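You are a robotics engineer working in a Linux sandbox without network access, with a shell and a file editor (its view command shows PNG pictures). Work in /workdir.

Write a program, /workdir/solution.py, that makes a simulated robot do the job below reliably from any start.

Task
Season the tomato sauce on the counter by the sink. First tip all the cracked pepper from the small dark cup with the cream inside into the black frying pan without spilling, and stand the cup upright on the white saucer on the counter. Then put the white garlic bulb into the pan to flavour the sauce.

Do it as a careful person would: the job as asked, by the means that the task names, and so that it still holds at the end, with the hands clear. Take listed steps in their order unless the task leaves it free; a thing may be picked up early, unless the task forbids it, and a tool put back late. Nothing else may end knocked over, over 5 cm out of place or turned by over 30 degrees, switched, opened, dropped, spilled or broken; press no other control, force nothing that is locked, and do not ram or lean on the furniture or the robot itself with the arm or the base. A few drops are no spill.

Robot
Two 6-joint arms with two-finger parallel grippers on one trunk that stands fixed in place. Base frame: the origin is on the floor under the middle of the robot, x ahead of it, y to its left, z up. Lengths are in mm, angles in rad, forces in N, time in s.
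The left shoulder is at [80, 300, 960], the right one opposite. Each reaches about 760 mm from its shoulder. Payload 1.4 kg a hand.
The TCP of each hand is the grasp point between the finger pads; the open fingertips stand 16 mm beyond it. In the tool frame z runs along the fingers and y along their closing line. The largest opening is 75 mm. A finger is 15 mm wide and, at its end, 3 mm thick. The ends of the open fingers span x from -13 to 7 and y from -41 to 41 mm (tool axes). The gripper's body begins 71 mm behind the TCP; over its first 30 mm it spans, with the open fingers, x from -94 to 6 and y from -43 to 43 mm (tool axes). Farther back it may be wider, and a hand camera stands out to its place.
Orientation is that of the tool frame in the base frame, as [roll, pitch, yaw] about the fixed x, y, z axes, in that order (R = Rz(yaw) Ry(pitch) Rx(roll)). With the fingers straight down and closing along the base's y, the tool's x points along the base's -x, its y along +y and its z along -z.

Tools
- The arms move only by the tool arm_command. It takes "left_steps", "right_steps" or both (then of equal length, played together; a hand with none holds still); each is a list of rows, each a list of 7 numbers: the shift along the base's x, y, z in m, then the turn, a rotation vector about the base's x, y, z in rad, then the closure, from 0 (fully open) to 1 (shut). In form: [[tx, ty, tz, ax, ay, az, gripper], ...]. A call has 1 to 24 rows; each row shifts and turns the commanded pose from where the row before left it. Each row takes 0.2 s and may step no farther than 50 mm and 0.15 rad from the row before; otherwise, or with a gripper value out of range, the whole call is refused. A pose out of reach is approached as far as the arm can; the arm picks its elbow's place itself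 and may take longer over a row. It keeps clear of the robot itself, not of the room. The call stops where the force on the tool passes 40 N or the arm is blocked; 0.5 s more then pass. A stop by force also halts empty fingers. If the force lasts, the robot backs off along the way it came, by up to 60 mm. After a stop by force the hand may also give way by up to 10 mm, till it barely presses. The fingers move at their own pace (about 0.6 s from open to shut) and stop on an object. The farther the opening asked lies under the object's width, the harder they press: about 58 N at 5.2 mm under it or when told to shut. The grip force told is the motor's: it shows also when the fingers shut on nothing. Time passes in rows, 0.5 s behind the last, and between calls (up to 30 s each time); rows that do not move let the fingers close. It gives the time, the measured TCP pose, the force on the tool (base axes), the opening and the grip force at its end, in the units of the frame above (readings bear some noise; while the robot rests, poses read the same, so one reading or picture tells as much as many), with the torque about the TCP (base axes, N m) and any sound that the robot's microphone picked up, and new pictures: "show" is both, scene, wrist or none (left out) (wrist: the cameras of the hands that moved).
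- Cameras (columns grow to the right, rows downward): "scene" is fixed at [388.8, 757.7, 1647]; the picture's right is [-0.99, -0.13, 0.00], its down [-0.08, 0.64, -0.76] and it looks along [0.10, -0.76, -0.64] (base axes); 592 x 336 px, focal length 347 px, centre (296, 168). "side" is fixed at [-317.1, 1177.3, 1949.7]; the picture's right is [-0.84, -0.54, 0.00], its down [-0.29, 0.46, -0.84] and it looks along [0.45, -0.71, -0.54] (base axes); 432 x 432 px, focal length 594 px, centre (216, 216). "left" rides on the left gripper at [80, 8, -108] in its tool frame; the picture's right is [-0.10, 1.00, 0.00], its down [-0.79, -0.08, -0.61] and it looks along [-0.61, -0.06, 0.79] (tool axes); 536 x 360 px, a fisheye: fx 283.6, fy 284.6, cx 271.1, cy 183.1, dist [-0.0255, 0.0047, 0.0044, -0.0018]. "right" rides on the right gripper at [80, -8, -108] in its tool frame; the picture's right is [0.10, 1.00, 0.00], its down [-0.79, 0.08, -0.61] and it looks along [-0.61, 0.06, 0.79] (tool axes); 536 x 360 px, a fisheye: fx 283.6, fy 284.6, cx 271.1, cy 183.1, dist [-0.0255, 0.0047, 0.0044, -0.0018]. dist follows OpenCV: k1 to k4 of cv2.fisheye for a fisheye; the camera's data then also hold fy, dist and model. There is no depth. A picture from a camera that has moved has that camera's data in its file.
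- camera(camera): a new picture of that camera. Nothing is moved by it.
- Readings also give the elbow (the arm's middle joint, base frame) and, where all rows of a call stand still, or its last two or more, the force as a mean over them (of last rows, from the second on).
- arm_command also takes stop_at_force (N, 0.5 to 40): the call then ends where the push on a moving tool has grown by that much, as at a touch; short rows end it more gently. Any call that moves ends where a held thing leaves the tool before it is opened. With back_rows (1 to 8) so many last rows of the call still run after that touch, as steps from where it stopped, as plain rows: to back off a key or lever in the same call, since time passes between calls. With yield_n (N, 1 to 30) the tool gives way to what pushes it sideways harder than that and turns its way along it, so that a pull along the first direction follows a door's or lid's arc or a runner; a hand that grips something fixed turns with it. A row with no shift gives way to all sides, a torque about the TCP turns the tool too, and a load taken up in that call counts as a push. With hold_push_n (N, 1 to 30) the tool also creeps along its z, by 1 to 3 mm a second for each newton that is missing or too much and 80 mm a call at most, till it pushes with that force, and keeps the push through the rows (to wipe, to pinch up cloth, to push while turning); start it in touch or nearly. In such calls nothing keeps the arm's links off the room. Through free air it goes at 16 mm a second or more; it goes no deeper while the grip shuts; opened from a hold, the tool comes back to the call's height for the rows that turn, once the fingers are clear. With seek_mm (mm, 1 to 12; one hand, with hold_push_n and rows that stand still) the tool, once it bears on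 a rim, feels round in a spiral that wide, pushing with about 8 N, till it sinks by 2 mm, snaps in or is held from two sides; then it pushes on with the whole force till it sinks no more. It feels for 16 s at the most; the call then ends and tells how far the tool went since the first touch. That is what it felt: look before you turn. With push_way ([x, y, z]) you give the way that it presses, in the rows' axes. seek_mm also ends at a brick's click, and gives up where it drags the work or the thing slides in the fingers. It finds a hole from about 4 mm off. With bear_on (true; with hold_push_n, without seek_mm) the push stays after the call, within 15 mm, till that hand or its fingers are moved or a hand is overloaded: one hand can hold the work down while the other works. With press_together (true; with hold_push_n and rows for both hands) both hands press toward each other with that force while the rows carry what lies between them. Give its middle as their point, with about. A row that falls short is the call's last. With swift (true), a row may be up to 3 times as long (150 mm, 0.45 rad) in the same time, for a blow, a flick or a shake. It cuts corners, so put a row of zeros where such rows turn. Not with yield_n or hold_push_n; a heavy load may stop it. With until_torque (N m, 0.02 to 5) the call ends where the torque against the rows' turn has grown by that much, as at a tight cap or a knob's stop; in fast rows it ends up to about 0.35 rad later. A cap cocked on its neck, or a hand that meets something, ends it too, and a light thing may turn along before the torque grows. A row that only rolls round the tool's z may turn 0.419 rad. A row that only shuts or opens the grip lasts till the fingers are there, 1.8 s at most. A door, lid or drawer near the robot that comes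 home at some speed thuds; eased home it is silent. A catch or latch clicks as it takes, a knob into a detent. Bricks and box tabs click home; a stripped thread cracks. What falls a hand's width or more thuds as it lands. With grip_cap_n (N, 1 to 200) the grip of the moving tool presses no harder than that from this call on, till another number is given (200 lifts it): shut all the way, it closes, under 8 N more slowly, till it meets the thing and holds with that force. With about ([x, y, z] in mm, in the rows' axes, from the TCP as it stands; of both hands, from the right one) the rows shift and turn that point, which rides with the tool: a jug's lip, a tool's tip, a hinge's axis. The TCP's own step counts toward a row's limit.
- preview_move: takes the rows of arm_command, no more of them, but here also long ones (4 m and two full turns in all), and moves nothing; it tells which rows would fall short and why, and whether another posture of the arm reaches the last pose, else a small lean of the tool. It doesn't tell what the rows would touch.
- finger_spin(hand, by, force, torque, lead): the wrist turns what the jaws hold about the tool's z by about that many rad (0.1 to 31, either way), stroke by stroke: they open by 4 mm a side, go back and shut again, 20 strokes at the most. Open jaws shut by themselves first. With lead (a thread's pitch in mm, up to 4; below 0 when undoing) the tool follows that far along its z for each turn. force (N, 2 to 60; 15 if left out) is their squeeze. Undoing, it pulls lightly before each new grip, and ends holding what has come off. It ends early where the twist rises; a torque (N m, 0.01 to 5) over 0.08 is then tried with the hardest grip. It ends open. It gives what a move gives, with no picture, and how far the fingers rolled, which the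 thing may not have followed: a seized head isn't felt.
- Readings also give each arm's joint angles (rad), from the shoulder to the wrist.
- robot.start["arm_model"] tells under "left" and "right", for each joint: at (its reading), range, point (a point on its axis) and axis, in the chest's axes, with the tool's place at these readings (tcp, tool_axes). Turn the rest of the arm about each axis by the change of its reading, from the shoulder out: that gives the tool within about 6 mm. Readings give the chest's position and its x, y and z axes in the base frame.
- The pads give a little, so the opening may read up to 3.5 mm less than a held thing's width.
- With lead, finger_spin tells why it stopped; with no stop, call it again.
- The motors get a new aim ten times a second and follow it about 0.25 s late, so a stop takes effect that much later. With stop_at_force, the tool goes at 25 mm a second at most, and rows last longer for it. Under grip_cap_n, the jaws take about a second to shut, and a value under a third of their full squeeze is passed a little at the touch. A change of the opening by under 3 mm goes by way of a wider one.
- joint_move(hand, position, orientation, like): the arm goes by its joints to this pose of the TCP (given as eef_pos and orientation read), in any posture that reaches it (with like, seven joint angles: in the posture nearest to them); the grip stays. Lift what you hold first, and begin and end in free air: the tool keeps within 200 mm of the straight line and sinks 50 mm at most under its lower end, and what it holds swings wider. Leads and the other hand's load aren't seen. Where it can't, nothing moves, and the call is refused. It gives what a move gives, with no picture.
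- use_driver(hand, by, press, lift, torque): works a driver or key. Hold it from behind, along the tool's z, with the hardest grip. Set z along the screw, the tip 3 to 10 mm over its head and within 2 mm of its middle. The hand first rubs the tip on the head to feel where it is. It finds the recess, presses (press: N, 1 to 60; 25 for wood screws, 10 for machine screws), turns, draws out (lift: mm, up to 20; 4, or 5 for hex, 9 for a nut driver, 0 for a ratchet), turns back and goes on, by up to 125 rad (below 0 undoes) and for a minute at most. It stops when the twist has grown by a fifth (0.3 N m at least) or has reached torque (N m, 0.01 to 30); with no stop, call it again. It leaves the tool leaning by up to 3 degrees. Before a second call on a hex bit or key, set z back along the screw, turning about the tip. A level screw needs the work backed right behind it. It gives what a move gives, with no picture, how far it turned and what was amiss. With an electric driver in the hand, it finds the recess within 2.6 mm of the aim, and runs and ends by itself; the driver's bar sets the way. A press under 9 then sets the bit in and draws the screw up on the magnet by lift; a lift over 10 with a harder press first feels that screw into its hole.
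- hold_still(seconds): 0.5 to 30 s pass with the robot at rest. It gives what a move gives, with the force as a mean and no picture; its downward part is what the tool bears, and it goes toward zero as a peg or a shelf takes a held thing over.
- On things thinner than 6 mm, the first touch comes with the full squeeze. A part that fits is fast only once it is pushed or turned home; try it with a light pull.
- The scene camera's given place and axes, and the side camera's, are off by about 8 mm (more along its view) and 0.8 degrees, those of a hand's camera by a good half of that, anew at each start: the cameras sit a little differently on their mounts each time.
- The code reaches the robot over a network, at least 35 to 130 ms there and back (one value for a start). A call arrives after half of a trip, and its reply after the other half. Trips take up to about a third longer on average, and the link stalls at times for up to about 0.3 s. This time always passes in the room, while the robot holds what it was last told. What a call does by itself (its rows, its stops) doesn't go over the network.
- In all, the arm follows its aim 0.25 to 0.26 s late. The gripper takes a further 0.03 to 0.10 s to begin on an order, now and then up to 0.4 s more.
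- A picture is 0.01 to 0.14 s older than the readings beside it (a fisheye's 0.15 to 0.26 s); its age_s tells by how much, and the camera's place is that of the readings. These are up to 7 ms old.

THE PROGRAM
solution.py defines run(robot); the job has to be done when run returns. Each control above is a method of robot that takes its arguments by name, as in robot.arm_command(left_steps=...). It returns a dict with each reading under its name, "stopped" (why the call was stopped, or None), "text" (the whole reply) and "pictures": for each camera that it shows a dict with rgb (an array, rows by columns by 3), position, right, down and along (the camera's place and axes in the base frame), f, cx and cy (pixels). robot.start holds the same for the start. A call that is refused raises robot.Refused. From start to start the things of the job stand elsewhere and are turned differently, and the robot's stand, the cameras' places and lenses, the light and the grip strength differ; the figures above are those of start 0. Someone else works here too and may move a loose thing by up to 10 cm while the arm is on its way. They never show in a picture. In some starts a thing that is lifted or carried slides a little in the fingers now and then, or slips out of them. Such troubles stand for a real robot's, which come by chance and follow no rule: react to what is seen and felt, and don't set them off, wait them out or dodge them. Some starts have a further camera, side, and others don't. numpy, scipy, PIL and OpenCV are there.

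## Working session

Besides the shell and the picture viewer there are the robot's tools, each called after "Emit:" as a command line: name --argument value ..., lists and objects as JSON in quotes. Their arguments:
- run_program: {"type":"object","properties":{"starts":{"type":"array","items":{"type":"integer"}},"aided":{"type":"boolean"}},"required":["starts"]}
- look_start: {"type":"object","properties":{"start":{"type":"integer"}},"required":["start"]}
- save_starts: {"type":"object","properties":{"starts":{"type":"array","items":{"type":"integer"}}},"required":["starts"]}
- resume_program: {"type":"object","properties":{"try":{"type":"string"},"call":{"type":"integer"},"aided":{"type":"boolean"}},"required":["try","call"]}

Start 0 reads:
time_s: 0.0
left_eef_pos: [302.3, 298.6, 888.5]
left_orientation: [-3.135, -0.014, 3.136]
left_ft_force: [0.3, 0.1, -0.4]
left_torque: [-0.01, 0.01, 0.02]
left_finger_gap: 75.0
left_grip_force: 0.0
left_joint angles: [0.002, 0.136, 0.0, 2.056, 0.965, 1.564, -0.003]
left_elbow: [116.0, 300.1, 1222.0]
right_eef_pos: [306.3, -302.5, 884.6]
right_orientation: [-3.135, 0.003, 3.141]
right_ft_force: [-0.7, 0.5, -1.0]
right_torque: [-0.01, -0.01, 0.03]
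right_finger_gap: 75.0
right_grip_force: 0.1
right_joint angles: [-0.005, 0.138, 0.0, 2.065, 0.934, 1.578, -0.005]
right_elbow: [116.0, -300.1, 1221.0]
chest position: [-0.0, -0.1, 959.9]
chest axes: [[1.0, 0.0, 0.0], [0.0, 1.0, 0.0], [0.0, 0.0, 1.0]]
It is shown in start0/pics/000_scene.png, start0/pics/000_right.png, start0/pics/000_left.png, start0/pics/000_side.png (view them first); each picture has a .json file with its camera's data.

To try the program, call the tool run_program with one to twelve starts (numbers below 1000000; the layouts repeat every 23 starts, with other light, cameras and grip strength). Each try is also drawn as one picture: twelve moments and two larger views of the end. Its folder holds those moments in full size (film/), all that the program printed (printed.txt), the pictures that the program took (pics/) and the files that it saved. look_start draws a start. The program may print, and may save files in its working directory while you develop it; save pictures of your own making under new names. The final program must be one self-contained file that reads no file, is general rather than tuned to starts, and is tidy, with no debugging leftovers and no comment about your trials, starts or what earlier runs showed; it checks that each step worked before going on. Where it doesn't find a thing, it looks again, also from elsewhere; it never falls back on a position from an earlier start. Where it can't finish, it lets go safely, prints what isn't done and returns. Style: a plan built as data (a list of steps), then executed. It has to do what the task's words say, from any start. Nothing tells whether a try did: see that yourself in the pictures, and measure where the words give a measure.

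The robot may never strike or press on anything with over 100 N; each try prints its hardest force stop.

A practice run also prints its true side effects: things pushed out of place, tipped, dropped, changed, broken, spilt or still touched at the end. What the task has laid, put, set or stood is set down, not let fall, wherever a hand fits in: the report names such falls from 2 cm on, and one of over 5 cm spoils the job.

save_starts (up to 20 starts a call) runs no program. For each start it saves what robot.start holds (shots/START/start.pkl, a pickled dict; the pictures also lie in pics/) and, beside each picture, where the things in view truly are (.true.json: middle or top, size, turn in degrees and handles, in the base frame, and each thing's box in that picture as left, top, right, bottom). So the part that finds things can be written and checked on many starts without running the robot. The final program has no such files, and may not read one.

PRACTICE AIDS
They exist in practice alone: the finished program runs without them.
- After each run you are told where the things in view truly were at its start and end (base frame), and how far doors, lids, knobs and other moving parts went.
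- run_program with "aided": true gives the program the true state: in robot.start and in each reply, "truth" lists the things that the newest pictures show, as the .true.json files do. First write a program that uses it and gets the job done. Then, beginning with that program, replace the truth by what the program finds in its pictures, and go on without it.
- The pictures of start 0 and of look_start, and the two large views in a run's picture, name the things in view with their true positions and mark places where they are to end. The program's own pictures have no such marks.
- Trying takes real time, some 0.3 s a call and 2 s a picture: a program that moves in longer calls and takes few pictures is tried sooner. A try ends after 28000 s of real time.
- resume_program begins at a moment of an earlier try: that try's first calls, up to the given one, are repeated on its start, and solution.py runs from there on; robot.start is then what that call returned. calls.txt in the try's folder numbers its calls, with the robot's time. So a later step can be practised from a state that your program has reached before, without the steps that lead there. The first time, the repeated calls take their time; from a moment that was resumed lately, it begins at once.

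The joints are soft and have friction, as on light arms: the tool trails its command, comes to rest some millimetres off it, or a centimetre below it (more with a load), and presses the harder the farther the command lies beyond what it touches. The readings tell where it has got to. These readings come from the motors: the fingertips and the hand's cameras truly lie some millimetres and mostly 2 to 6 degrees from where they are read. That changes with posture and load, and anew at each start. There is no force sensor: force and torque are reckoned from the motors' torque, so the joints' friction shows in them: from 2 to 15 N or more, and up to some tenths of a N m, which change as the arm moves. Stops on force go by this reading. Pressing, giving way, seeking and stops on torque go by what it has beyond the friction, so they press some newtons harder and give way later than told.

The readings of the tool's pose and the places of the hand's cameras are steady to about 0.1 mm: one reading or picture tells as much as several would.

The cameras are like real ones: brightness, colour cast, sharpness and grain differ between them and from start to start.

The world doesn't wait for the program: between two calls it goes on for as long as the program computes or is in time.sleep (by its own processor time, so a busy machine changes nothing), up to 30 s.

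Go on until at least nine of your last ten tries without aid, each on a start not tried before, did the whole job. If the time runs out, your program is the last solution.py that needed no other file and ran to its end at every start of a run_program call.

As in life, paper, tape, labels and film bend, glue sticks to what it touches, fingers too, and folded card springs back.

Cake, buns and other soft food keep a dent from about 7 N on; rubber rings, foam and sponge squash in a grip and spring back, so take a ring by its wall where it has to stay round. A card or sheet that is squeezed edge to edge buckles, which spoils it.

```bash
cd /workdir; ls -laR . | head -50; for f in start0/pics/*.json; do echo $f; cat $f; echo; done; nproc; free -g; python3 -c "import cv2, scipy, numpy, sys; print(cv2.__version__, scipy.__version__, numpy.__version__, sys.version)"
```

```text
.:
total 16
drwxr-xr-x  4 agent agent 4096 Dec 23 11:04 .
drwxr-xr-x 22 root  root  4096 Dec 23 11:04 ..
drwxr-xr-x  2 agent agent 4096 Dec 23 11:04 pics
drwxr-xr-x  3 agent agent 4096 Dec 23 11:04 start0

./pics:
total 8
drwxr-xr-x 2 agent agent 4096 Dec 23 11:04 .
drwxr-xr-x 4 agent agent 4096 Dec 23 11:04 ..

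./start0:
total 12
drwxr-xr-x 3 agent agent 4096 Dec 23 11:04 .
drwxr-xr-x 4 agent agent 4096 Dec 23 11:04 ..
drwxr-xr-x 2 agent agent 4096 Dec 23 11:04 pics

./start0/pics:
total 1128
drwxr-xr-x 2 agent agent   4096 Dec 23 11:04 .
drwxr-xr-x 3 agent agent   4096 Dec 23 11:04 ..
-rw-r--r-- 1 agent agent    272 Jan  1  1970 000_left.json
-rw-r--r-- 1 agent agent 285142 Jan  1  1970 000_left.png
-rw-r--r-- 1 agent agent    274 Jan  1  1970 000_right.json
-rw-r--r-- 1 agent agent 251812 Jan  1  1970 000_right.png
-rw-r--r-- 1 agent agent    197 Jan  1  1970 000_scene.json
-rw-r--r-- 1 agent agent 319756 Jan  1  1970 000_scene.png
-rw-r--r-- 1 agent agent    199 Jan  1  1970 000_side.json
-rw-r--r-- 1 agent agent 265327 Jan  1  1970 000_side.png
start0/pics/000_left.json
{"position": [224.8, 306.8, 996.4], "right": [0.104, 0.9945, -0.0073], "down": [0.7955, -0.0787, 0.6009], "along": [0.5971, -0.0683, -0.7993], "f": 283.6, "cx": 271.1, "cy": 183.1, "fy": 284.6, "dist": [-0.0255, 0.0047, 0.0044, -0.0018], "model": "fisheye", "age_s": 0.18}
start0/pics/000_right.json
{"position": [226.5, -309.5, 992.1], "right": [-0.0967, 0.9953, -0.0061], "down": [0.7846, 0.0799, 0.6147], "along": [0.6123, 0.0547, -0.7887], "f": 283.6, "cx": 271.1, "cy": 183.1, "fy": 284.6, "dist": [-0.0255, 0.0047, 0.0044, -0.0018], "model": "fisheye", "age_s": 0.238}
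start0/pics/000_scene.json
{"position": [388.8, 757.7, 1647.0], "right": [-0.9914, -0.1312, 0.0], "down": [-0.0846, 0.6388, -0.7648], "along": [0.1004, -0.7581, -0.6443], "f": 347.2, "cx": 296.0, "cy": 168.0, "age_s": 0.104}
start0/pics/000_side.json
{"position": [-317.1, 1177.3, 1949.7], "right": [-0.8415, -0.5402, 0.0], "down": [-0.2942, 0.4583, -0.8387], "along": [0.4531, -0.7058, -0.5445], "f": 593.5, "cx": 216.0, "cy": 216.0, "age_s": 0.095}
2
               total        used        free      shared  buff/cache   available
Mem:               3           0           3           0           0           3
Swap:              0           0           0
4.12.0 1.16.1 2.3.5 3.13.15 (main, Aug  5 2026, 12:25:43) [GCC 15.3.0]
```

View /workdir/start0/pics/000_scene.png

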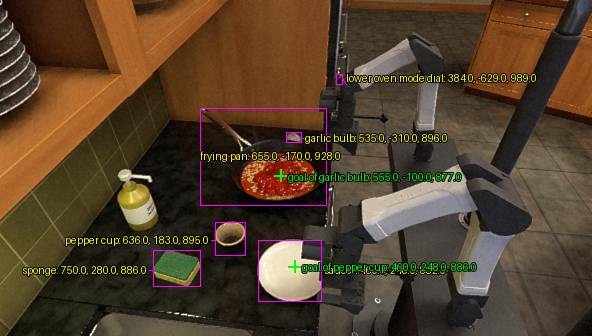

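View /workdir/start0/pics/000_right.png

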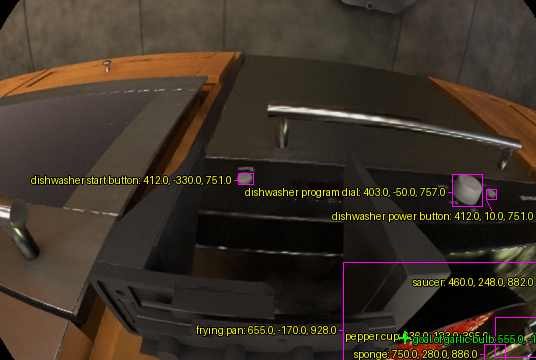

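View /workdir/start0/pics/000_left.png

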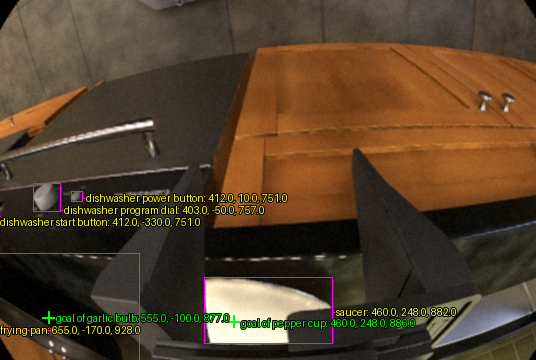

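View /workdir/start0/pics/000_side.png

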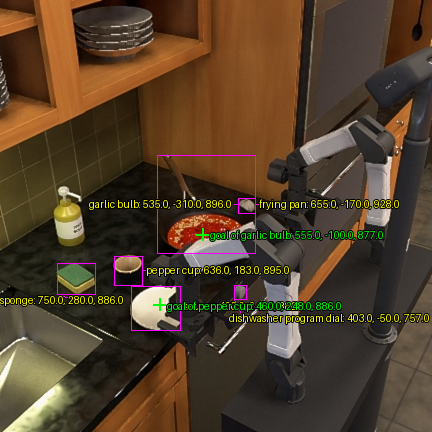

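Emit:
save_starts --starts '[0,1,2,3,4,5,6,7,8,9,10,11,12,13,14,15,16,17,18,19]'

```text
shots/0: start.pkl, pics/000_scene.true.json, pics/000_right.true.json, pics/000_left.true.json, pics/000_side.true.json
shots/1: start.pkl, pics/000_scene.true.json, pics/000_right.true.json, pics/000_left.true.json, pics/000_side.true.json
shots/2: start.pkl, pics/000_scene.true.json, pics/000_right.true.json, pics/000_left.true.json, pics/000_side.true.json
shots/3: start.pkl, pics/000_scene.true.json, pics/000_right.true.json, pics/000_left.true.json, pics/000_side.true.json
shots/4: start.pkl, pics/000_scene.true.json, pics/000_right.true.json, pics/000_left.true.json, pics/000_side.true.json
shots/5: start.pkl, pics/000_scene.true.json, pics/000_right.true.json, pics/000_left.true.json, pics/000_side.true.json
shots/6: start.pkl, pics/000_scene.true.json, pics/000_right.true.json, pics/000_left.true.json, pics/000_side.true.json
shots/7: start.pkl, pics/000_scene.true.json, pics/000_right.true.json, pics/000_left.true.json, pics/000_side.true.json
shots/8: start.pkl, pics/000_scene.true.json, pics/000_right.true.json, pics/000_left.true.json, pics/000_side.true.json
shots/9: start.pkl, pics/000_scene.true.json, pics/000_right.true.json, pics/000_left.true.json, pics/000_side.true.json
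shots/10: start.pkl, pics/000_scene.true.json, pics/000_right.true.json, pics/000_left.true.json, pics/000_side.true.json
shots/11: start.pkl, pics/000_scene.true.json, pics/000_right.true.json, pics/000_left.true.json, pics/000_side.true.json
shots/12: start.pkl, pics/000_scene.true.json, pics/000_right.true.json, pics/000_left.true.json, pics/000_side.true.json
shots/13: start.pkl, pics/000_scene.true.json, pics/000_right.true.json, pics/000_left.true.json, pics/000_side.true.json
shots/14: start.pkl, pics/000_scene.true.json, pics/000_right.true.json, pics/000_left.true.json, pics/000_side.true.json
shots/15: start.pkl, pics/000_scene.true.json, pics/000_right.true.json, pics/000_left.true.json, pics/000_side.true.json
shots/16: start.pkl, pics/000_scene.true.json, pics/000_right.true.json, pics/000_left.true.json, pics/000_side.true.json
shots/17: start.pkl, pics/000_scene.true.json, pics/000_right.true.json, pics/000_left.true.json, pics/000_side.true.json
shots/18: start.pkl, pics/000_scene.true.json, pics/000_right.true.json, pics/000_left.true.json, pics/000_side.true.json
shots/19: start.pkl, pics/000_scene.true.json, pics/000_right.true.json, pics/000_left.true.json, pics/000_side.true.json
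```

Emit:
save_starts --starts '[20,21,22,23,24,25,26,27,28,29,30,31,32,33,34,35,36,37,38,39]'

```text
shots/20: start.pkl, pics/000_scene.true.json, pics/000_right.true.json, pics/000_left.true.json, pics/000_side.true.json
shots/21: start.pkl, pics/000_scene.true.json, pics/000_right.true.json, pics/000_left.true.json, pics/000_side.true.json
shots/22: start.pkl, pics/000_scene.true.json, pics/000_right.true.json, pics/000_left.true.json, pics/000_side.true.json
shots/23: start.pkl, pics/000_scene.true.json, pics/000_right.true.json, pics/000_left.true.json, pics/000_side.true.json
shots/24: start.pkl, pics/000_scene.true.json, pics/000_right.true.json, pics/000_left.true.json, pics/000_side.true.json
shots/25: start.pkl, pics/000_scene.true.json, pics/000_right.true.json, pics/000_left.true.json, pics/000_side.true.json
shots/26: start.pkl, pics/000_scene.true.json, pics/000_right.true.json, pics/000_left.true.json, pics/000_side.true.json
shots/27: start.pkl, pics/000_scene.true.json, pics/000_right.true.json, pics/000_left.true.json, pics/000_side.true.json
shots/28: start.pkl, pics/000_scene.true.json, pics/000_right.true.json, pics/000_left.true.json, pics/000_side.true.json
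shots/29: start.pkl, pics/000_scene.true.json, pics/000_right.true.json, pics/000_left.true.json, pics/000_side.true.json
shots/30: start.pkl, pics/000_scene.true.json, pics/000_right.true.json, pics/000_left.true.json, pics/000_side.true.json
shots/31: start.pkl, pics/000_scene.true.json, pics/000_right.true.json, pics/000_left.true.json, pics/000_side.true.json
shots/32: start.pkl, pics/000_scene.true.json, pics/000_right.true.json, pics/000_left.true.json, pics/000_side.true.json
shots/33: start.pkl, pics/000_scene.true.json, pics/000_right.true.json, pics/000_left.true.json, pics/000_side.true.json
shots/34: start.pkl, pics/000_scene.true.json, pics/000_right.true.json, pics/000_left.true.json, pics/000_side.true.json
shots/35: start.pkl, pics/000_scene.true.json, pics/000_right.true.json, pics/000_left.true.json, pics/000_side.true.json
shots/36: start.pkl, pics/000_scene.true.json, pics/000_right.true.json, pics/000_left.true.json, pics/000_side.true.json
shots/37: start.pkl, pics/000_scene.true.json, pics/000_right.true.json, pics/000_left.true.json, pics/000_side.true.json
shots/38: start.pkl, pics/000_scene.true.json, pics/000_right.true.json, pics/000_left.true.json, pics/000_side.true.json
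shots/39: start.pkl, pics/000_scene.true.json, pics/000_right.true.json, pics/000_left.true.json, pics/000_side.true.json
```

```bash
cd /workdir; ls shots/0 shots/0/pics; cat shots/0/pics/000_scene.true.json; echo; cat shots/0/pics/000_side.true.json; echo; python3 -c "
import pickle
d=pickle.load(open('shots/0/start.pkl','rb'))
for k,v in d.items():
    if k=='pictures':
        for c,p in v.items():
            print(c,{a:(b if a!='rgb' else b.shape) for a,b in p.items()})
    else: print(k,v)
"
```

```text
shots/0:
pics
start.pkl

shots/0/pics:
000_left.json
000_left.png
000_left.true.json
000_right.json
000_right.png
000_right.true.json
000_scene.json
000_scene.png
000_scene.true.json
000_side.json
000_side.png
000_side.true.json
{"time_s": 0.0, "things": [{"name": "pepper cup", "centre": [636.0, 183.0, 895.0], "size": [78.0, 76.0, 51.0], "yaw": 168.0, "tilt": 0, "foot_top_z": [870.0, 921.0], "box": [215, 222, 245, 255]}, {"name": "frying pan", "centre": [655.0, -170.0, 928.0], "size": [552.0, 307.0, 115.0], "yaw": -35.0, "tilt": 0, "foot_top_z": [870.0, 985.0], "handles": [[784.0, -261.0, 966.0]], "box": [200, 108, 326, 205]}, {"name": "saucer", "centre": [460.0, 248.0, 882.0], "size": [176.0, 176.0, 25.0], "yaw": -94.0, "tilt": 0, "foot_top_z": [870.0, 895.0], "box": [258, 240, 321, 301]}, {"name": "garlic bulb", "centre": [535.0, -310.0, 896.0], "size": [56.0, 56.0, 51.0], "yaw": -90.0, "tilt": 0, "foot_top_z": [870.0, 921.0], "box": [286, 132, 301, 142]}, {"name": "dishwasher start button", "centre": [412.0, -330.0, 751.0], "handles": [[410.0, -330.0, 751.0]], "moves": "slides", "axis": [1.0, 0.0, 0.0], "now": -0.0, "shut_open": [0.0, 2.0]}, {"name": "dishwasher program dial", "centre": [403.0, -50.0, 757.0], "handles": [[400.0, -50.0, 757.0]], "moves": "turns",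 "axis": [1.0, 0.0, 0.0], "pivot": [414.0, -50.0, 757.0], "now": 0.0, "shut_open": [0.0, 240.0]}, {"name": "dishwasher power button", "centre": [412.0, 10.0, 751.0], "handles": [[410.0, 10.0, 751.0]], "moves": "slides", "axis": [1.0, 0.0, 0.0], "now": -0.0, "shut_open": [0.0, 2.0]}, {"name": "lower oven mode dial", "centre": [384.0, -629.0, 989.0], "handles": [[381.0, -629.0, 989.0]], "moves": "turns", "axis": [1.0, 0.0, 0.0], "pivot": [395.0, -629.0, 989.0], "now": 0.0, "shut_open": [0.0, 270.0], "box": [336, 74, 342, 84]}, {"name": "sponge", "centre": [750.0, 280.0, 886.0], "corners": [[799.0, 302.0, 873.0], [711.0, 317.0, 873.0], [701.0, 258.0, 887.0], [789.0, 243.0, 899.0]], "top_z": 902.0, "box": [153, 250, 200, 286]}]}
{"time_s": 0.0, "things": [{"name": "pepper cup", "centre": [636.0, 183.0, 895.0], "size": [78.0, 76.0, 51.0], "yaw": 168.0, "tilt": 0, "foot_top_z": [870.0, 921.0], "box": [114, 256, 142, 285]}, {"name": "frying pan", "centre": [655.0, -170.0, 928.0], "size": [552.0, 307.0, 115.0], "yaw": -35.0, "tilt": 0, "foot_top_z": [870.0, 985.0], "handles": [[784.0, -261.0, 966.0]], "box": [157, 155, 255, 253]}, {"name": "saucer", "centre": [460.0, 248.0, 882.0], "size": [176.0, 176.0, 25.0], "yaw": -94.0, "tilt": 0, "foot_top_z": [870.0, 895.0], "box": [131, 286, 180, 330]}, {"name": "garlic bulb", "centre": [535.0, -310.0, 896.0], "size": [56.0, 56.0, 51.0], "yaw": -90.0, "tilt": 0, "foot_top_z": [870.0, 921.0], "box": [238, 198, 255, 213]}, {"name": "dishwasher start button", "centre": [412.0, -330.0, 751.0], "handles": [[410.0, -330.0, 751.0]], "moves": "slides", "axis": [1.0, 0.0, 0.0], "now": -0.0, "shut_open": [0.0, 2.0]}, {"name": "dishwasher program dial", "centre": [403.0, -50.0, 757.0], "handles": [[400.0, -50.0, 757.0]], "moves": "turns", "axis": [1.0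, 0.0, 0.0], "pivot": [414.0, -50.0, 757.0], "now": 0.0, "shut_open": [0.0, 240.0], "box": [234, 285, 246, 299]}, {"name": "dishwasher power button", "centre": [412.0, 10.0, 751.0], "handles": [[410.0, 10.0, 751.0]], "moves": "slides", "axis": [1.0, 0.0, 0.0], "now": -0.0, "shut_open": [0.0, 2.0]}, {"name": "lower oven mode dial", "centre": [384.0, -629.0, 989.0], "handles": [[381.0, -629.0, 989.0]], "moves": "turns", "axis": [1.0, 0.0, 0.0], "pivot": [395.0, -629.0, 989.0], "now": 0.0, "shut_open": [0.0, 270.0]}, {"name": "sponge", "centre": [750.0, 280.0, 886.0], "corners": [[799.0, 302.0, 873.0], [711.0, 317.0, 873.0], [701.0, 258.0, 887.0], [789.0, 243.0, 899.0]], "top_z": 902.0, "box": [57, 263, 95, 294]}]}
stopped None
text time_s: 0.0
left_eef_pos: [302.3, 298.6, 888.5]
left_orientation: [-3.135, -0.014, 3.136]
left_ft_force: [0.3, 0.1, -0.4]
left_torque: [-0.01, 0.01, 0.02]
left_finger_gap: 75.0
left_grip_force: 0.0
left_joint angles: [0.002, 0.136, 0.0, 2.056, 0.965, 1.564, -0.003]
left_elbow: [116.0, 300.1, 1222.0]
right_eef_pos: [306.3, -302.5, 884.6]
right_orientation: [-3.135, 0.003, 3.141]
right_ft_force: [-0.7, 0.5, -1.0]
right_torque: [-0.01, -0.01, 0.03]
right_finger_gap: 75.0
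right_grip_force: 0.1
right_joint angles: [-0.005, 0.138, 0.0, 2.065, 0.934, 1.578, -0.005]
right_elbow: [116.0, -300.1, 1221.0]
chest position: [-0.0, -0.1, 959.9]
chest axes: [[1.0, 0.0, 0.0], [0.0, 1.0, 0.0], [0.0, 0.0, 1.0]]
time_s 0.0
left_eef_pos [302.3, 298.6, 888.5]
left_orientation [-3.135, -0.014, 3.136]
left_ft_force [0.3, 0.1, -0.4]
left_torque [-0.01, 0.01, 0.02]
left_finger_gap 75.0
left_grip_force 0.0
left_joint angles [0.002, 0.136, 0.0, 2.056, 0.965, 1.564, -0.003]
left_elbow [116.0, 300.1, 1222.0]
right_eef_pos [306.3, -302.5, 884.6]
right_orientation [-3.135, 0.003, 3.141]
right_ft_force [-0.7, 0.5, -1.0]
right_torque [-0.01, -0.01, 0.03]
right_finger_gap 75.0
right_grip_force 0.1
right_joint angles [-0.005, 0.138, 0.0, 2.065, 0.934, 1.578, -0.005]
right_elbow [116.0, -300.1, 1221.0]
chest position [-0.0, -0.1, 959.9]
chest axes [[1.0, 0.0, 0.0], [0.0, 1.0, 0.0], [0.0, 0.0, 1.0]]
scene {'position': array([ 388.8,  757.7, 1647. ]), 'right': array([-0.9914, -0.1312,  0.    ]), 'down': array([-0.0846,  0.6388, -0.7648]), 'along': array([ 0.1004, -0.7581, -0.6443]), 'f': 347.2, 'cx': 296.0, 'cy': 168.0, 'age_s': 0.104, 'rgb': (336, 592, 3)}
right {'position': array([ 226.5, -309.5,  992.1]), 'right': array([-0.0967,  0.9953, -0.0061]), 'down': array([0.7846, 0.0799, 0.6147]), 'along': array([ 0.6123,  0.0547, -0.7887]), 'f': 283.6, 'cx': 271.1, 'cy': 183.1, 'fy': 284.6, 'dist': array([-0.0255,  0.0047,  0.0044, -0.0018]), 'model': 'fisheye', 'age_s': 0.238, 'rgb': (360, 536, 3)}
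left {'position': array([224.8, 306.8, 996.4]), 'right': array([ 0.104 ,  0.9945, -0.0073]), 'down': array([ 0.7955, -0.0787,  0.6009]), 'along': array([ 0.5971, -0.0683, -0.7993]), 'f': 283.6, 'cx': 271.1, 'cy': 183.1, 'fy': 284.6, 'dist': array([-0.0255,  0.0047,  0.0044, -0.0018]), 'model': 'fisheye', 'age_s': 0.18, 'rgb': (360, 536, 3)}
side {'position': array([-317.1, 1177.3, 1949.7]), 'right': array([-0.8415, -0.5402,  0.    ]), 'down': array([-0.2942,  0.4583, -0.8387]), 'along': array([ 0.4531, -0.7058, -0.5445]), 'f': 593.5, 'cx': 216.0, 'cy': 216.0, 'age_s': 0.095, 'rgb': (432, 432, 3)}
arm_model {'left': {'at': [0.00175, 0.13544, 0.0, 2.05635, 0.96429, 1.56416, -0.00332], 'range': [[-2.58309, 3.01942], [-1.53589, 2.05949], [0.0, 0.0], [0.03491, 3.05433], [-1.53589, 1.53589], [0.03491, 3.10669], [-2.05949, 2.05949]], 'point': [[60.0, 300.0, -40.9], [80.0, 299.9, 0.0], [80.0, 299.9, 0.0], [115.6, 299.9, 261.6], [349.8, 299.5, 167.8], [388.2, 299.4, 93.3], [348.2, 299.3, 58.5]], 'axis': [[0.0, 0.0, -1.0], [0.0017, 1.0, 0.0], [0.0, 0.0, 0.0], [0.0017, 1.0, 0.0], [0.0017, 1.0, 0.0], [0.9999, -0.0017, -0.0146], [0.0146, 0.0065, 0.9999]], 'slides': [False, False, False, False, False, False, False], 'tcp': [302.3, 298.6, -71.8], 'tool_axes': [[-0.9999, 0.0049, 0.0146], [0.0048, 1.0, -0.0066], [-0.0146, -0.0065, -0.9999]]}, 'right': {'at': [-0.00489, 0.13823, 0.0, 2.06507, 0.93427, 1.57725, -0.00541], 'range': [[-2.58309, 3.01942], [-1.53589, 2.05949], [0.0, 0.0], [0.03491, 3.05433], [-1.53589, 1.53589], [0.03491, 3.10669], [-2.05949, 2.05949]], 'point': [[60.0, -300.0, -40.9], [80.0, -300.1, 0.0], [80.0, -300.1, 0.0], [116.4, -300.2, 261.5], [349.5, -301.4, 165.0], [389.3, -301.6, 91.2], [349.9, -301.6, 55.7]], 'axis': [[0.0, 0.0, 1.0], [0.0048, 1.0, 0.0], [0.0, 0.0,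 0.0], [0.0048, 1.0, 0.0], [0.0048, 1.0, 0.0], [-1.0, 0.0048, -0.004], [0.004, -0.0064, -1.0]], 'slides': [False, False, False, False, False, False, False], 'tcp': [306.4, -302.5, -75.4], 'tool_axes': [[-1.0, -0.0006, -0.004], [-0.0005, 1.0, -0.0064], [0.004, -0.0064, -1.0]]}}
```

```bash
cd /workdir; cat > tab.py <<'E'
import json,pickle,glob,sys
for s in range(40):
    T={}
    for f in glob.glob(f'shots/{s}/pics/*.true.json'):
        for t in json.load(open(f))['things']: T[t['name']]=t
    d=pickle.load(open(f'shots/{s}/start.pkl','rb'))
    print(s,list(d['pictures']), d['pictures']['scene']['position'],d['pictures']['scene']['f'],d['pictures']['scene']['rgb'].shape, d['left_eef_pos'])
    for n,t in T.items():
        if 'dishw' in n: continue
        print('   ',n,t['centre'],t.get('size'),t.get('yaw'),t.get('foot_top_z'),t.get('handles'))
E
python3 tab.py | head -200
```

```text
0 ['scene', 'right', 'left', 'side'] [ 388.8  757.7 1647. ] 347.2 (336, 592, 3) [302.3, 298.6, 888.5]
    pepper cup [636.0, 183.0, 895.0] [78.0, 76.0, 51.0] 168.0 [870.0, 921.0] None
    frying pan [655.0, -170.0, 928.0] [552.0, 307.0, 115.0] -35.0 [870.0, 985.0] [[784.0, -261.0, 966.0]]
    saucer [460.0, 248.0, 882.0] [176.0, 176.0, 25.0] -94.0 [870.0, 895.0] None
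    garlic bulb [535.0, -310.0, 896.0] [56.0, 56.0, 51.0] -90.0 [870.0, 921.0] None
    lower oven mode dial [384.0, -629.0, 989.0] None None None [[381.0, -629.0, 989.0]]
    sponge [750.0, 280.0, 886.0] None None None None
1 ['scene', 'right', 'left', 'side'] [ 369.1 1427.4 2000.2] 461.6 (336, 592, 3) [392.6, 299.8, 892.6]
    pepper cup [660.0, 208.0, 895.0] [78.0, 76.0, 51.0] -90.0 [870.0, 921.0] None
    frying pan [690.0, -82.0, 928.0] [552.0, 307.0, 115.0] -35.0 [870.0, 985.0] [[819.0, -173.0, 966.0]]
    saucer [510.0, 258.0, 882.0] [176.0, 176.0, 25.0] -90.0 [870.0, 895.0] None
    garlic bulb [570.0, -222.0, 896.0] [56.0, 56.0, 51.0] -90.0 [870.0, 921.0] None
    lower oven mode dial [384.0, -579.0, 989.0] None None None [[381.0, -579.0, 989.0]]
    sponge [750.0, 330.0, 886.0] None None None None
2 ['scene', 'right', 'left', 'side'] [ 119.1 -679.1 1730.4] 421.2 (336, 592, 3) [304.8, 300.6, 884.3]
    pepper cup [597.0, 177.0, 895.0] [78.0, 76.0, 51.0] 101.0 [870.0, 921.0] None
    frying pan [627.0, -170.0, 928.0] [552.0, 307.0, 115.0] -35.0 [870.0, 985.0] [[756.0, -261.0, 966.0]]
    saucer [447.0, 170.0, 882.0] [176.0, 176.0, 25.0] -90.0 [870.0, 895.0] None
    garlic bulb [507.0, -310.0, 896.0] [56.0, 56.0, 51.0] -90.0 [870.0, 921.0] None
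    lower oven mode dial [384.0, -629.0, 989.0] None None None [[381.0, -629.0, 989.0]]
    sponge [750.0, 280.0, 886.0] None None None None
3 ['scene', 'right', 'left', 'side'] [ 590.7  689.  1731.3] 388.5 (336, 592, 3) [303.3, 300.0, 886.6]
    pepper cup [610.0, 175.0, 895.0] [78.0, 76.0, 51.0] -90.0 [870.0, 921.0] None
    frying pan [640.0, -115.0, 928.0] [552.0, 307.0, 115.0] -35.0 [870.0, 985.0] [[769.0, -206.0, 966.0]]
    saucer [460.0, 225.0, 882.0] [176.0, 176.0, 25.0] -90.0 [870.0, 895.0] None
    garlic bulb [525.0, -264.0, 896.0] [56.0, 56.0, 51.0] -90.0 [870.0, 921.0] None
    sponge [700.0, 280.0, 886.0] None None None None
4 ['scene', 'right', 'left', 'side'] [ 395.7  536.9 1930.5] 327.5 (336, 592, 3) [305.7, 297.7, 884.8]
    pepper cup [724.0, 221.0, 895.0] [78.0, 76.0, 51.0] 179.0 [870.0, 921.0] None
    frying pan [713.0, -120.0, 928.0] [552.0, 307.0, 115.0] -35.0 [870.0, 985.0] [[842.0, -211.0, 966.0]]
    saucer [481.0, 289.0, 882.0] [176.0, 176.0, 25.0] -110.0 [870.0, 895.0] None
    garlic bulb [593.0, -260.0, 896.0] [56.0, 56.0, 51.0] -90.0 [870.0, 921.0] None
    lower oven mode dial [334.0, -579.0, 989.0] None None None [[331.0, -579.0, 989.0]]
    sponge [700.0, 330.0, 886.0] None None None None
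5 ['scene', 'right', 'left', 'side'] [ 421.6  519.6 1861.3] 350.5 (336, 592, 3) [307.2, 300.1, 885.4]
    pepper cup [660.0, 184.0, 895.0] [78.0, 76.0, 51.0] -90.0 [870.0, 921.0] None
    frying pan [690.0, -106.0, 928.0] [552.0, 307.0, 115.0] -35.0 [870.0, 985.0] [[819.0, -197.0, 966.0]]
    saucer [510.0, 234.0, 882.0] [176.0, 176.0, 25.0] -90.0 [870.0, 895.0] None
    garlic bulb [580.0, -263.0, 896.0] [56.0, 56.0, 51.0] -90.0 [870.0, 921.0] None
    lower oven mode dial [384.0, -629.0, 989.0] None None None [[381.0, -629.0, 989.0]]
    sponge [750.0, 280.0, 886.0] None None None None
6 ['scene', 'right', 'left', 'side'] [ 125.2  783.5 1598.3] 334.4 (336, 592, 3) [302.2, 301.4, 886.3]
    pepper cup [648.0, 233.0, 895.0] [78.0, 76.0, 51.0] -87.0 [870.0, 921.0] None
    frying pan [679.0, -120.0, 928.0] [552.0, 307.0, 115.0] -35.0 [870.0, 985.0] [[808.0, -211.0, 966.0]]
    saucer [456.0, 344.0, 882.0] [176.0, 176.0, 25.0] 172.0 [870.0, 895.0] None
    garlic bulb [559.0, -260.0, 896.0] [56.0, 56.0, 51.0] -90.0 [870.0, 921.0] None
    lower oven mode dial [334.0, -579.0, 989.0] None None None [[331.0, -579.0, 989.0]]
    sponge [700.0, 330.0, 886.0] None None None None
7 ['scene', 'right', 'left', 'side'] [  22.4  516.5 1741.6] 338.8 (336, 592, 3) [305.9, 297.9, 884.2]
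    pepper cup [723.0, 229.0, 895.0] [78.0, 76.0, 51.0] 80.0 [870.0, 921.0] None
    frying pan [708.0, -120.0, 928.0] [552.0, 307.0, 115.0] -35.0 [870.0, 985.0] [[837.0, -211.0, 966.0]]
    saucer [489.0, 319.0, 882.0] [176.0, 176.0, 25.0] -101.0 [870.0, 895.0] None
    garlic bulb [588.0, -260.0, 896.0] [56.0, 56.0, 51.0] -90.0 [870.0, 921.0] None
    sponge [700.0, 330.0, 886.0] None None None None
8 ['scene', 'right', 'left', 'side'] [ -37.8  574.4 1758.2] 332.5 (336, 592, 3) [237.9, 461.7, 1033.8]
    pepper cup [594.0, 190.0, 895.0] [78.0, 76.0, 51.0] 127.0 [870.0, 921.0] None
    frying pan [590.0, -162.0, 928.0] [552.0, 307.0, 115.0] -35.0 [870.0, 985.0] [[719.0, -253.0, 966.0]]
    saucer [410.0, 178.0, 882.0] [176.0, 176.0, 25.0] -90.0 [870.0, 895.0] None
    garlic bulb [470.0, -302.0, 896.0] [56.0, 56.0, 51.0] -90.0 [870.0, 921.0] None
9 ['scene', 'right', 'left', 'side'] [ 209.8  550.1 1736.8] 323.2 (336, 592, 3) [307.5, 300.2, 884.4]
    pepper cup [660.0, 176.0, 895.0] [78.0, 76.0, 51.0] -90.0 [870.0, 921.0] None
    frying pan [690.0, -114.0, 928.0] [552.0, 307.0, 115.0] -35.0 [870.0, 985.0] [[819.0, -205.0, 966.0]]
    saucer [510.0, 226.0, 882.0] [176.0, 176.0, 25.0] -90.0 [870.0, 895.0] None
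    garlic bulb [575.0, -263.0, 896.0] [56.0, 56.0, 51.0] -90.0 [870.0, 921.0] None
    lower oven mode dial [384.0, -629.0, 989.0] None None None [[381.0, -629.0, 989.0]]
    sponge [750.0, 280.0, 886.0] None None None None
10 ['scene', 'right', 'left', 'side'] [ 121.7  398.4 1872.3] 461.6 (336, 592, 3) [302.7, 302.1, 1030.6]
    pepper cup [538.0, 214.0, 895.0] [78.0, 76.0, 51.0] -87.0 [870.0, 921.0] None
    frying pan [554.0, -170.0, 928.0] [552.0, 307.0, 115.0] -35.0 [870.0, 985.0] [[683.0, -261.0, 966.0]]
    saucer [374.0, 170.0, 882.0] [176.0, 176.0, 25.0] -90.0 [870.0, 895.0] None
    garlic bulb [434.0, -310.0, 896.0] [56.0, 56.0, 51.0] -90.0 [870.0, 921.0] None
    sponge [650.0, 280.0, 886.0] None None None None
11 ['scene', 'right', 'left', 'side'] [  82.9  665.6 1616.1] 352.3 (336, 592, 3) [307.6, 302.6, 885.1]
    pepper cup [660.0, 283.0, 895.0] [78.0, 76.0, 51.0] -90.0 [870.0, 921.0] None
    frying pan [690.0, -7.0, 928.0] [552.0, 307.0, 115.0] -35.0 [870.0, 985.0] [[819.0, -98.0, 966.0]]
    saucer [510.0, 333.0, 882.0] [176.0, 176.0, 25.0] -90.0 [870.0, 895.0] None
    garlic bulb [580.0, -164.0, 896.0] [56.0, 56.0, 51.0] -90.0 [870.0, 921.0] None
    sponge [750.0, 380.0, 886.0] None None None None
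12 ['scene', 'right', 'left', 'side'] [ 307.4 1071.3 1767. ] 461.6 (336, 592, 3) [307.6, 299.9, 884.7]
    pepper cup [679.0, 93.0, 895.0] [78.0, 76.0, 51.0] 90.0 [870.0, 921.0] None
    frying pan [640.0, -245.0, 928.0] [552.0, 307.0, 115.0] -35.0 [870.0, 985.0] [[769.0, -336.0, 966.0]]
    saucer [448.0, 227.0, 882.0] [176.0, 176.0, 25.0] 103.0 [870.0, 895.0] None
    garlic bulb [520.0, -385.0, 896.0] [56.0, 56.0, 51.0] -90.0 [870.0, 921.0] None
    sponge [700.0, 230.0, 886.0] None None None None
13 ['scene', 'right', 'left', 'side'] [ -45.2  634.6 2159.6] 428.7 (336, 592, 3) [237.0, 462.4, 1033.3]
    pepper cup [699.0, 225.0, 895.0] [78.0, 76.0, 51.0] 7.0 [870.0, 921.0] None
    frying pan [653.0, -120.0, 928.0] [552.0, 307.0, 115.0] -35.0 [870.0, 985.0] [[782.0, -211.0, 966.0]]
    saucer [465.0, 335.0, 882.0] [176.0, 176.0, 25.0] 79.0 [870.0, 895.0] None
    garlic bulb [533.0, -260.0, 896.0] [56.0, 56.0, 51.0] -90.0 [870.0, 921.0] None
14 ['scene', 'right', 'left', 'side'] [ 344.2  570.6 1855.5] 354.4 (336, 592, 3) [299.6, 246.3, 884.7]
    pepper cup [592.0, 295.0, 895.0] [78.0, 76.0, 51.0] 6.0 [870.0, 921.0] None
    frying pan [596.0, -70.0, 928.0] [552.0, 307.0, 115.0] -35.0 [870.0, 985.0] [[725.0, -161.0, 966.0]]
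    saucer [416.0, 270.0, 882.0] [176.0, 176.0, 25.0] -90.0 [870.0, 895.0] None
    garlic bulb [476.0, -210.0, 896.0] [56.0, 56.0, 51.0] -90.0 [870.0, 921.0] None
    lower oven mode dial [334.0, -529.0, 989.0] None None None [[331.0, -529.0, 989.0]]
    sponge [700.0, 380.0, 886.0] None None None None
15 ['scene', 'right', 'left', 'side'] [ 595.   605.2 1868.6] 401.2 (336, 592, 3) [293.4, 378.3, 885.1]
    pepper cup [560.0, 235.0, 895.0] [78.0, 76.0, 51.0] 61.0 [870.0, 921.0] None
    frying pan [585.0, -120.0, 928.0] [552.0, 307.0, 115.0] -35.0 [870.0, 985.0] [[714.0, -211.0, 966.0]]
    saucer [405.0, 220.0, 882.0] [176.0, 176.0, 25.0] -90.0 [870.0, 895.0] None
    garlic bulb [465.0, -260.0, 896.0] [56.0, 56.0, 51.0] -90.0 [870.0, 921.0] None
    lower oven mode dial [334.0, -579.0, 989.0] None None None [[331.0, -579.0, 989.0]]
    sponge [700.0, 330.0, 886.0] None None None None
16 ['scene', 'right', 'left', 'side'] [ 214.   819.5 2042. ] 442.9 (336, 592, 3) [308.7, 302.4, 885.8]
    pepper cup [629.0, 120.0, 895.0] [78.0, 76.0, 51.0] -90.0 [870.0, 921.0] None
    frying pan [659.0, -170.0, 928.0] [552.0, 307.0, 115.0] -35.0 [870.0, 985.0] [[788.0, -261.0, 966.0]]
    saucer [538.0, 288.0, 882.0] [176.0, 176.0, 25.0] -91.0 [870.0, 895.0] None
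    garlic bulb [539.0, -310.0, 896.0] [56.0, 56.0, 51.0] -90.0 [870.0, 921.0] None
    lower oven mode dial [384.0, -629.0, 989.0] None None None [[381.0, -629.0, 989.0]]
    sponge [750.0, 280.0, 886.0] None None None None
17 ['scene', 'right', 'left', 'side'] [ 548.6  691.1 1785.8] 415.7 (336, 592, 3) [307.9, 300.4, 884.8]
    pepper cup [682.0, 70.0, 895.0] [78.0, 76.0, 51.0] -90.0 [870.0, 921.0] None
    frying pan [712.0, -220.0, 928.0] [552.0, 307.0, 115.0] -35.0 [870.0, 985.0] [[841.0, -311.0, 966.0]]
    saucer [462.0, 219.0, 882.0] [176.0, 176.0, 25.0] -121.0 [870.0, 895.0] None
    garlic bulb [592.0, -360.0, 896.0] [56.0, 56.0, 51.0] -90.0 [870.0, 921.0] None
    sponge [700.0, 230.0, 886.0] None None None None
18 ['scene', 'right', 'left', 'side'] [   9.8  463.5 2171.1] 461.6 (336, 592, 3) [305.6, 302.6, 890.4]
    pepper cup [628.0, 221.0, 895.0] [78.0, 76.0, 51.0] 62.0 [870.0, 921.0] None
    frying pan [640.0, -148.0, 928.0] [552.0, 307.0, 115.0] -35.0 [870.0, 985.0] [[769.0, -239.0, 966.0]]
    saucer [460.0, 192.0, 882.0] [176.0, 176.0, 25.0] -90.0 [870.0, 895.0] None
    garlic bulb [520.0, -288.0, 896.0] [56.0, 56.0, 51.0] -90.0 [870.0, 921.0] None
    lower oven mode dial [334.0, -579.0, 989.0] None None None [[331.0, -579.0, 989.0]]
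    sponge [700.0, 330.0, 886.0] None None None None
19 ['scene', 'right', 'left', 'side'] [ -27.3 -632.5 1643.3] 415.4 (336, 592, 3) [308.7, 302.8, 885.3]
    pepper cup [634.0, 178.0, 895.0] [78.0, 76.0, 51.0] 165.0 [870.0, 921.0] None
    frying pan [630.0, -170.0, 928.0] [552.0, 307.0, 115.0] -35.0 [870.0, 985.0] [[759.0, -261.0, 966.0]]
    saucer [450.0, 170.0, 882.0] [176.0, 176.0, 25.0] -90.0 [870.0, 895.0] None
    garlic bulb [510.0, -310.0, 896.0] [56.0, 56.0, 51.0] -90.0 [870.0, 921.0] None
    sponge [750.0, 280.0, 886.0] None None None None
20 ['scene', 'right', 'left', 'side'] [ -23.5  925.5 1953.5] 434.0 (336, 592, 3) [306.7, 299.0, 884.9]
    pepper cup [578.0, 170.0, 895.0] [78.0, 76.0, 51.0] -90.0 [870.0, 921.0] None
    frying pan [608.0, -120.0, 928.0] [552.0, 307.0, 115.0] -35.0 [870.0, 985.0] [[737.0, -211.0, 966.0]]
    saucer [457.0, 350.0, 882.0] [176.0, 176.0, 25.0] -41.0 [870.0, 895.0] None
    garlic bulb [488.0, -260.0, 896.0] [56.0, 56.0, 51.0] -90.0 [870.0, 921.0] None
    sponge [700.0, 330.0, 886.0] None None None None
21 ['scene', 'right', 'left', 'side'] [ 320.4  747.1 1745.6] 329.1 (336, 592, 3) [307.1, 300.1, 884.4]
    pepper cup [720.0, 170.0, 895.0] [78.0, 76.0, 51.0] -90.0 [870.0, 921.0] None
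    frying pan [750.0, -120.0, 928.0] [552.0, 307.0, 115.0] -35.0 [870.0, 985.0] [[879.0, -211.0, 966.0]]
    saucer [479.0, 311.0, 882.0] [176.0, 176.0, 25.0] -77.0 [870.0, 895.0] None
    garlic bulb [630.0, -260.0, 896.0] [56.0, 56.0, 51.0] -90.0 [870.0, 921.0] None
    lower oven mode dial [384.0, -579.0, 989.0] None None None [[381.0, -579.0, 989.0]]
    sponge [750.0, 330.0, 886.0] None None None None
22 ['scene', 'right', 'left', 'side'] [ 425.2  678.3 1874.8] 368.8 (336, 592, 3) [236.5, 463.5, 1034.8]
    pepper cup [732.0, 183.0, 895.0] [78.0, 76.0, 51.0] 172.0 [870.0, 921.0] None
    frying pan [659.0, -170.0, 928.0] [552.0, 307.0, 115.0] -35.0 [870.0, 985.0] [[788.0, -261.0, 966.0]]
    saucer [470.0, 237.0, 882.0] [176.0, 176.0, 25.0] 79.0 [870.0, 895.0] None
    garlic bulb [539.0, -310.0, 896.0] [56.0, 56.0, 51.0] -90.0 [870.0, 921.0] None
    lower oven mode dial [284.0, -629.0, 989.0] None None None [[281.0, -629.0, 989.0]]
23 ['scene', 'right', 'left', 'side'] [ 692.3  802.8 1603.8] 408.3 (336, 592, 3) [304.1, 300.6, 888.8]
    pepper cup [636.0, 183.0, 895.0] [78.0, 76.0, 51.0] 168.0 [870.0, 921.0] None
    frying pan [655.0, -170.0, 928.0] [552.0, 307.0, 115.0] -35.0 [870.0, 985.0] [[784.0, -261.0, 966.0]]
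    saucer [460.0, 248.0, 882.0] [176.0, 176.0, 25.0] -94.0 [870.0, 895.0] None
    garlic bulb [535.0, -310.0, 896.0] [56.0, 56.0, 51.0] -90.0 [870.0, 921.0] None
    lower oven mode dial [384.0, -629.0, 989.0] None None None [[381.0, -629.0, 989.0]]
    sponge [750.0, 280.0, 886.0] None None None None
24 ['scene', 'right', 'left', 'side'] [ 235.3  859.1 2005.3] 461.6 (336, 592, 3) [392.8, 299.9, 893.2]
    pepper cup [660.0, 208.0, 895.0] [78.0, 76.0, 51.0] -90.0 [870.0, 921.0] None
    frying pan [690.0, -82.0, 928.0] [552.0, 307.0, 115.0] -35.0 [870.0, 985.0] [[819.0, -173.0, 966.0]]
    saucer [510.0, 258.0, 882.0] [176.0, 176.0, 25.0] -90.0 [870.0, 895.0] None
    garlic bulb [570.0, -222.0, 896.0] [56.0, 56.0, 51.0] -90.0 [870.0, 921.0] None
    lower oven mode dial [384.0, -579.0, 989.0] None None None [[381.0, -579.0, 989.0]]
    sponge [750.0, 330.0, 886.0] None None None None
25 ['scene', 'right', 'left', 'side'] [ 130.7  773.5 2021.2] 461.6 (336, 592, 3) [304.7, 298.8, 884.0]
    pepper cup [597.0, 177.0, 895.0] [78.0, 76.0, 51.0] 101.0 [870.0, 921.0] None
    frying pan [627.0, -170.0, 928.0] [552.0, 307.0, 115.0] -35.0 [870.0, 985.0] [[756.0, -261.0, 966.0]]
    saucer [447.0, 170.0, 882.0] [176.0, 176.0, 25.0] -90.0 [870.0, 895.0] None
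    garlic bulb [507.0, -310.0, 896.0] [56.0, 56.0, 51.0] -90.0 [870.0, 921.0] None
    lower oven mode dial [384.0, -629.0, 989.0] None None None [[381.0, -629.0, 989.0]]
    sponge [750.0, 280.0, 886.0] None None None None
26 ['scene', 'right', 'left', 'side'] [ 527.   647.6 1774.1] 375.6 (336, 592, 3) [305.2, 297.9, 887.1]
    pepper cup [610.0, 175.0, 895.0] [78.0, 76.0, 51.0] -90.0 [870.0, 921.0] None
    frying pan [640.0, -115.0, 928.0] [552.0, 307.0, 115.0] -35.0 [870.0, 985.0] [[769.0, -206.0, 966.0]]
    saucer [460.0, 225.0, 882.0] [176.0, 176.0, 25.0] -90.0 [870.0, 895.0] None
    garlic bulb [525.0, -264.0, 896.0] [56.0, 56.0, 51.0] -90.0 [870.0, 921.0] None
    sponge [700.0, 280.0, 886.0] None None None None
27 ['scene', 'right', 'left', 'side'] [ 610.5  845.8 1662.7] 377.0 (336, 592, 3) [306.4, 297.5, 884.7]
    pepper cup [724.0, 221.0, 895.0] [78.0, 76.0, 51.0] 179.0 [870.0, 921.0] None
    frying pan [713.0, -120.0, 928.0] [552.0, 307.0, 115.0] -35.0 [870.0, 985.0] [[842.0, -211.0, 966.0]]
    saucer [481.0, 289.0, 882.0] [176.0, 176.0, 25.0] -110.0 [870.0, 895.0] None
    garlic bulb [593.0, -260.0, 896.0] [56.0, 56.0, 51.0] -90.0 [870.0, 921.0] None
    lower oven mode dial [334.0, -579.0, 989.0] None None None [[331.0, -579.0, 989.0]]
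    sponge [700.0, 330.0, 886.0] None None None None
28 ['scene', 'right', 'left', 'side'] [  95.9 -639.5 2138.9] 461.6 (336, 592, 3) [306.7, 300.9, 885.3]
    pepper cup [660.0, 184.0, 895.0] [78.0, 76.0, 51.0] -90.0 [870.0, 921.0] None
    frying pan [690.0, -106.0, 928.0] [552.0, 307.0, 115.0] -35.0 [870.0, 985.0] [[819.0, -197.0, 966.0]]
    saucer [510.0, 234.0, 882.0] [176.0, 176.0, 25.0] -90.0 [870.0, 895.0] None
    garlic bulb [580.0, -263.0, 896.0] [56.0, 56.0, 51.0] -90.0 [870.0, 921.0] None
    lower oven mode dial [384.0, -629.0, 989.0] None None None [[381.0, -629.0, 989.0]]
    sponge [750.0, 280.0, 886.0] None None None None
29 ['scene', 'right', 'left', 'side'] [ 296.   648.4 1854.5] 318.0 (336, 592, 3) [305.5, 298.3, 886.9]
    pepper cup [648.0, 233.0, 895.0] [78.0, 76.0, 51.0] -87.0 [870.0, 921.0] None
    frying pan [679.0, -120.0, 928.0] [552.0, 307.0, 115.0] -35.0 [870.0, 985.0] [[808.0, -211.0, 966.0]]
    saucer [456.0, 344.0, 882.0] [176.0, 176.0, 25.0] 172.0 [870.0, 895.0] None
    garlic bulb [559.0, -260.0, 896.0] [56.0, 56.0, 51.0] -90.0 [870.0, 921.0] None
    sponge [700.0, 330.0, 886.0] None None None None
30 ['scene', 'right', 'left', 'side'] [ 124.1  418.8 1883.9] 338.9 (336, 592, 3) [306.0, 298.8, 885.2]
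    pepper cup [723.0, 229.0, 895.0] [78.0, 76.0, 51.0] 80.0 [870.0, 921.0] None
    frying pan [708.0, -120.0, 928.0] [552.0, 307.0, 115.0] -35.0 [870.0, 985.0] [[837.0, -211.0, 966.0]]
    saucer [489.0, 319.0, 882.0] [176.0, 176.0, 25.0] -101.0 [870.0, 895.0] None
    garlic bulb [588.0, -260.0, 896.0] [56.0, 56.0, 51.0] -90.0 [870.0, 921.0] None
```

```bash
cd /workdir; mkdir -p v; cat > mont.py <<'E'
import pickle,sys,numpy as np,cv2
cam=sys.argv[1]; ss=eval(sys.argv[2]); cols=int(sys.argv[3])
ims=[]
for s in ss:
    d=pickle.load(open(f'shots/{s}/start.pkl','rb'))
    im=d['pictures'][cam]['rgb'][...,::-1].copy()
    cv2.putText(im,str(s),(5,20),0,0.7,(0,255,255),2)
    ims.append(im)
while len(ims)%cols: ims.append(ims[0]*0)
cv2.imwrite(sys.argv[4],np.vstack([np.hstack(ims[i:i+cols]) for i in range(0,len(ims),cols)]))
E
python3 mont.py scene "range(12)" 3 v/a.png; python3 mont.py scene "range(12,24)" 3 v/b.png
```

```text
(no output)
```

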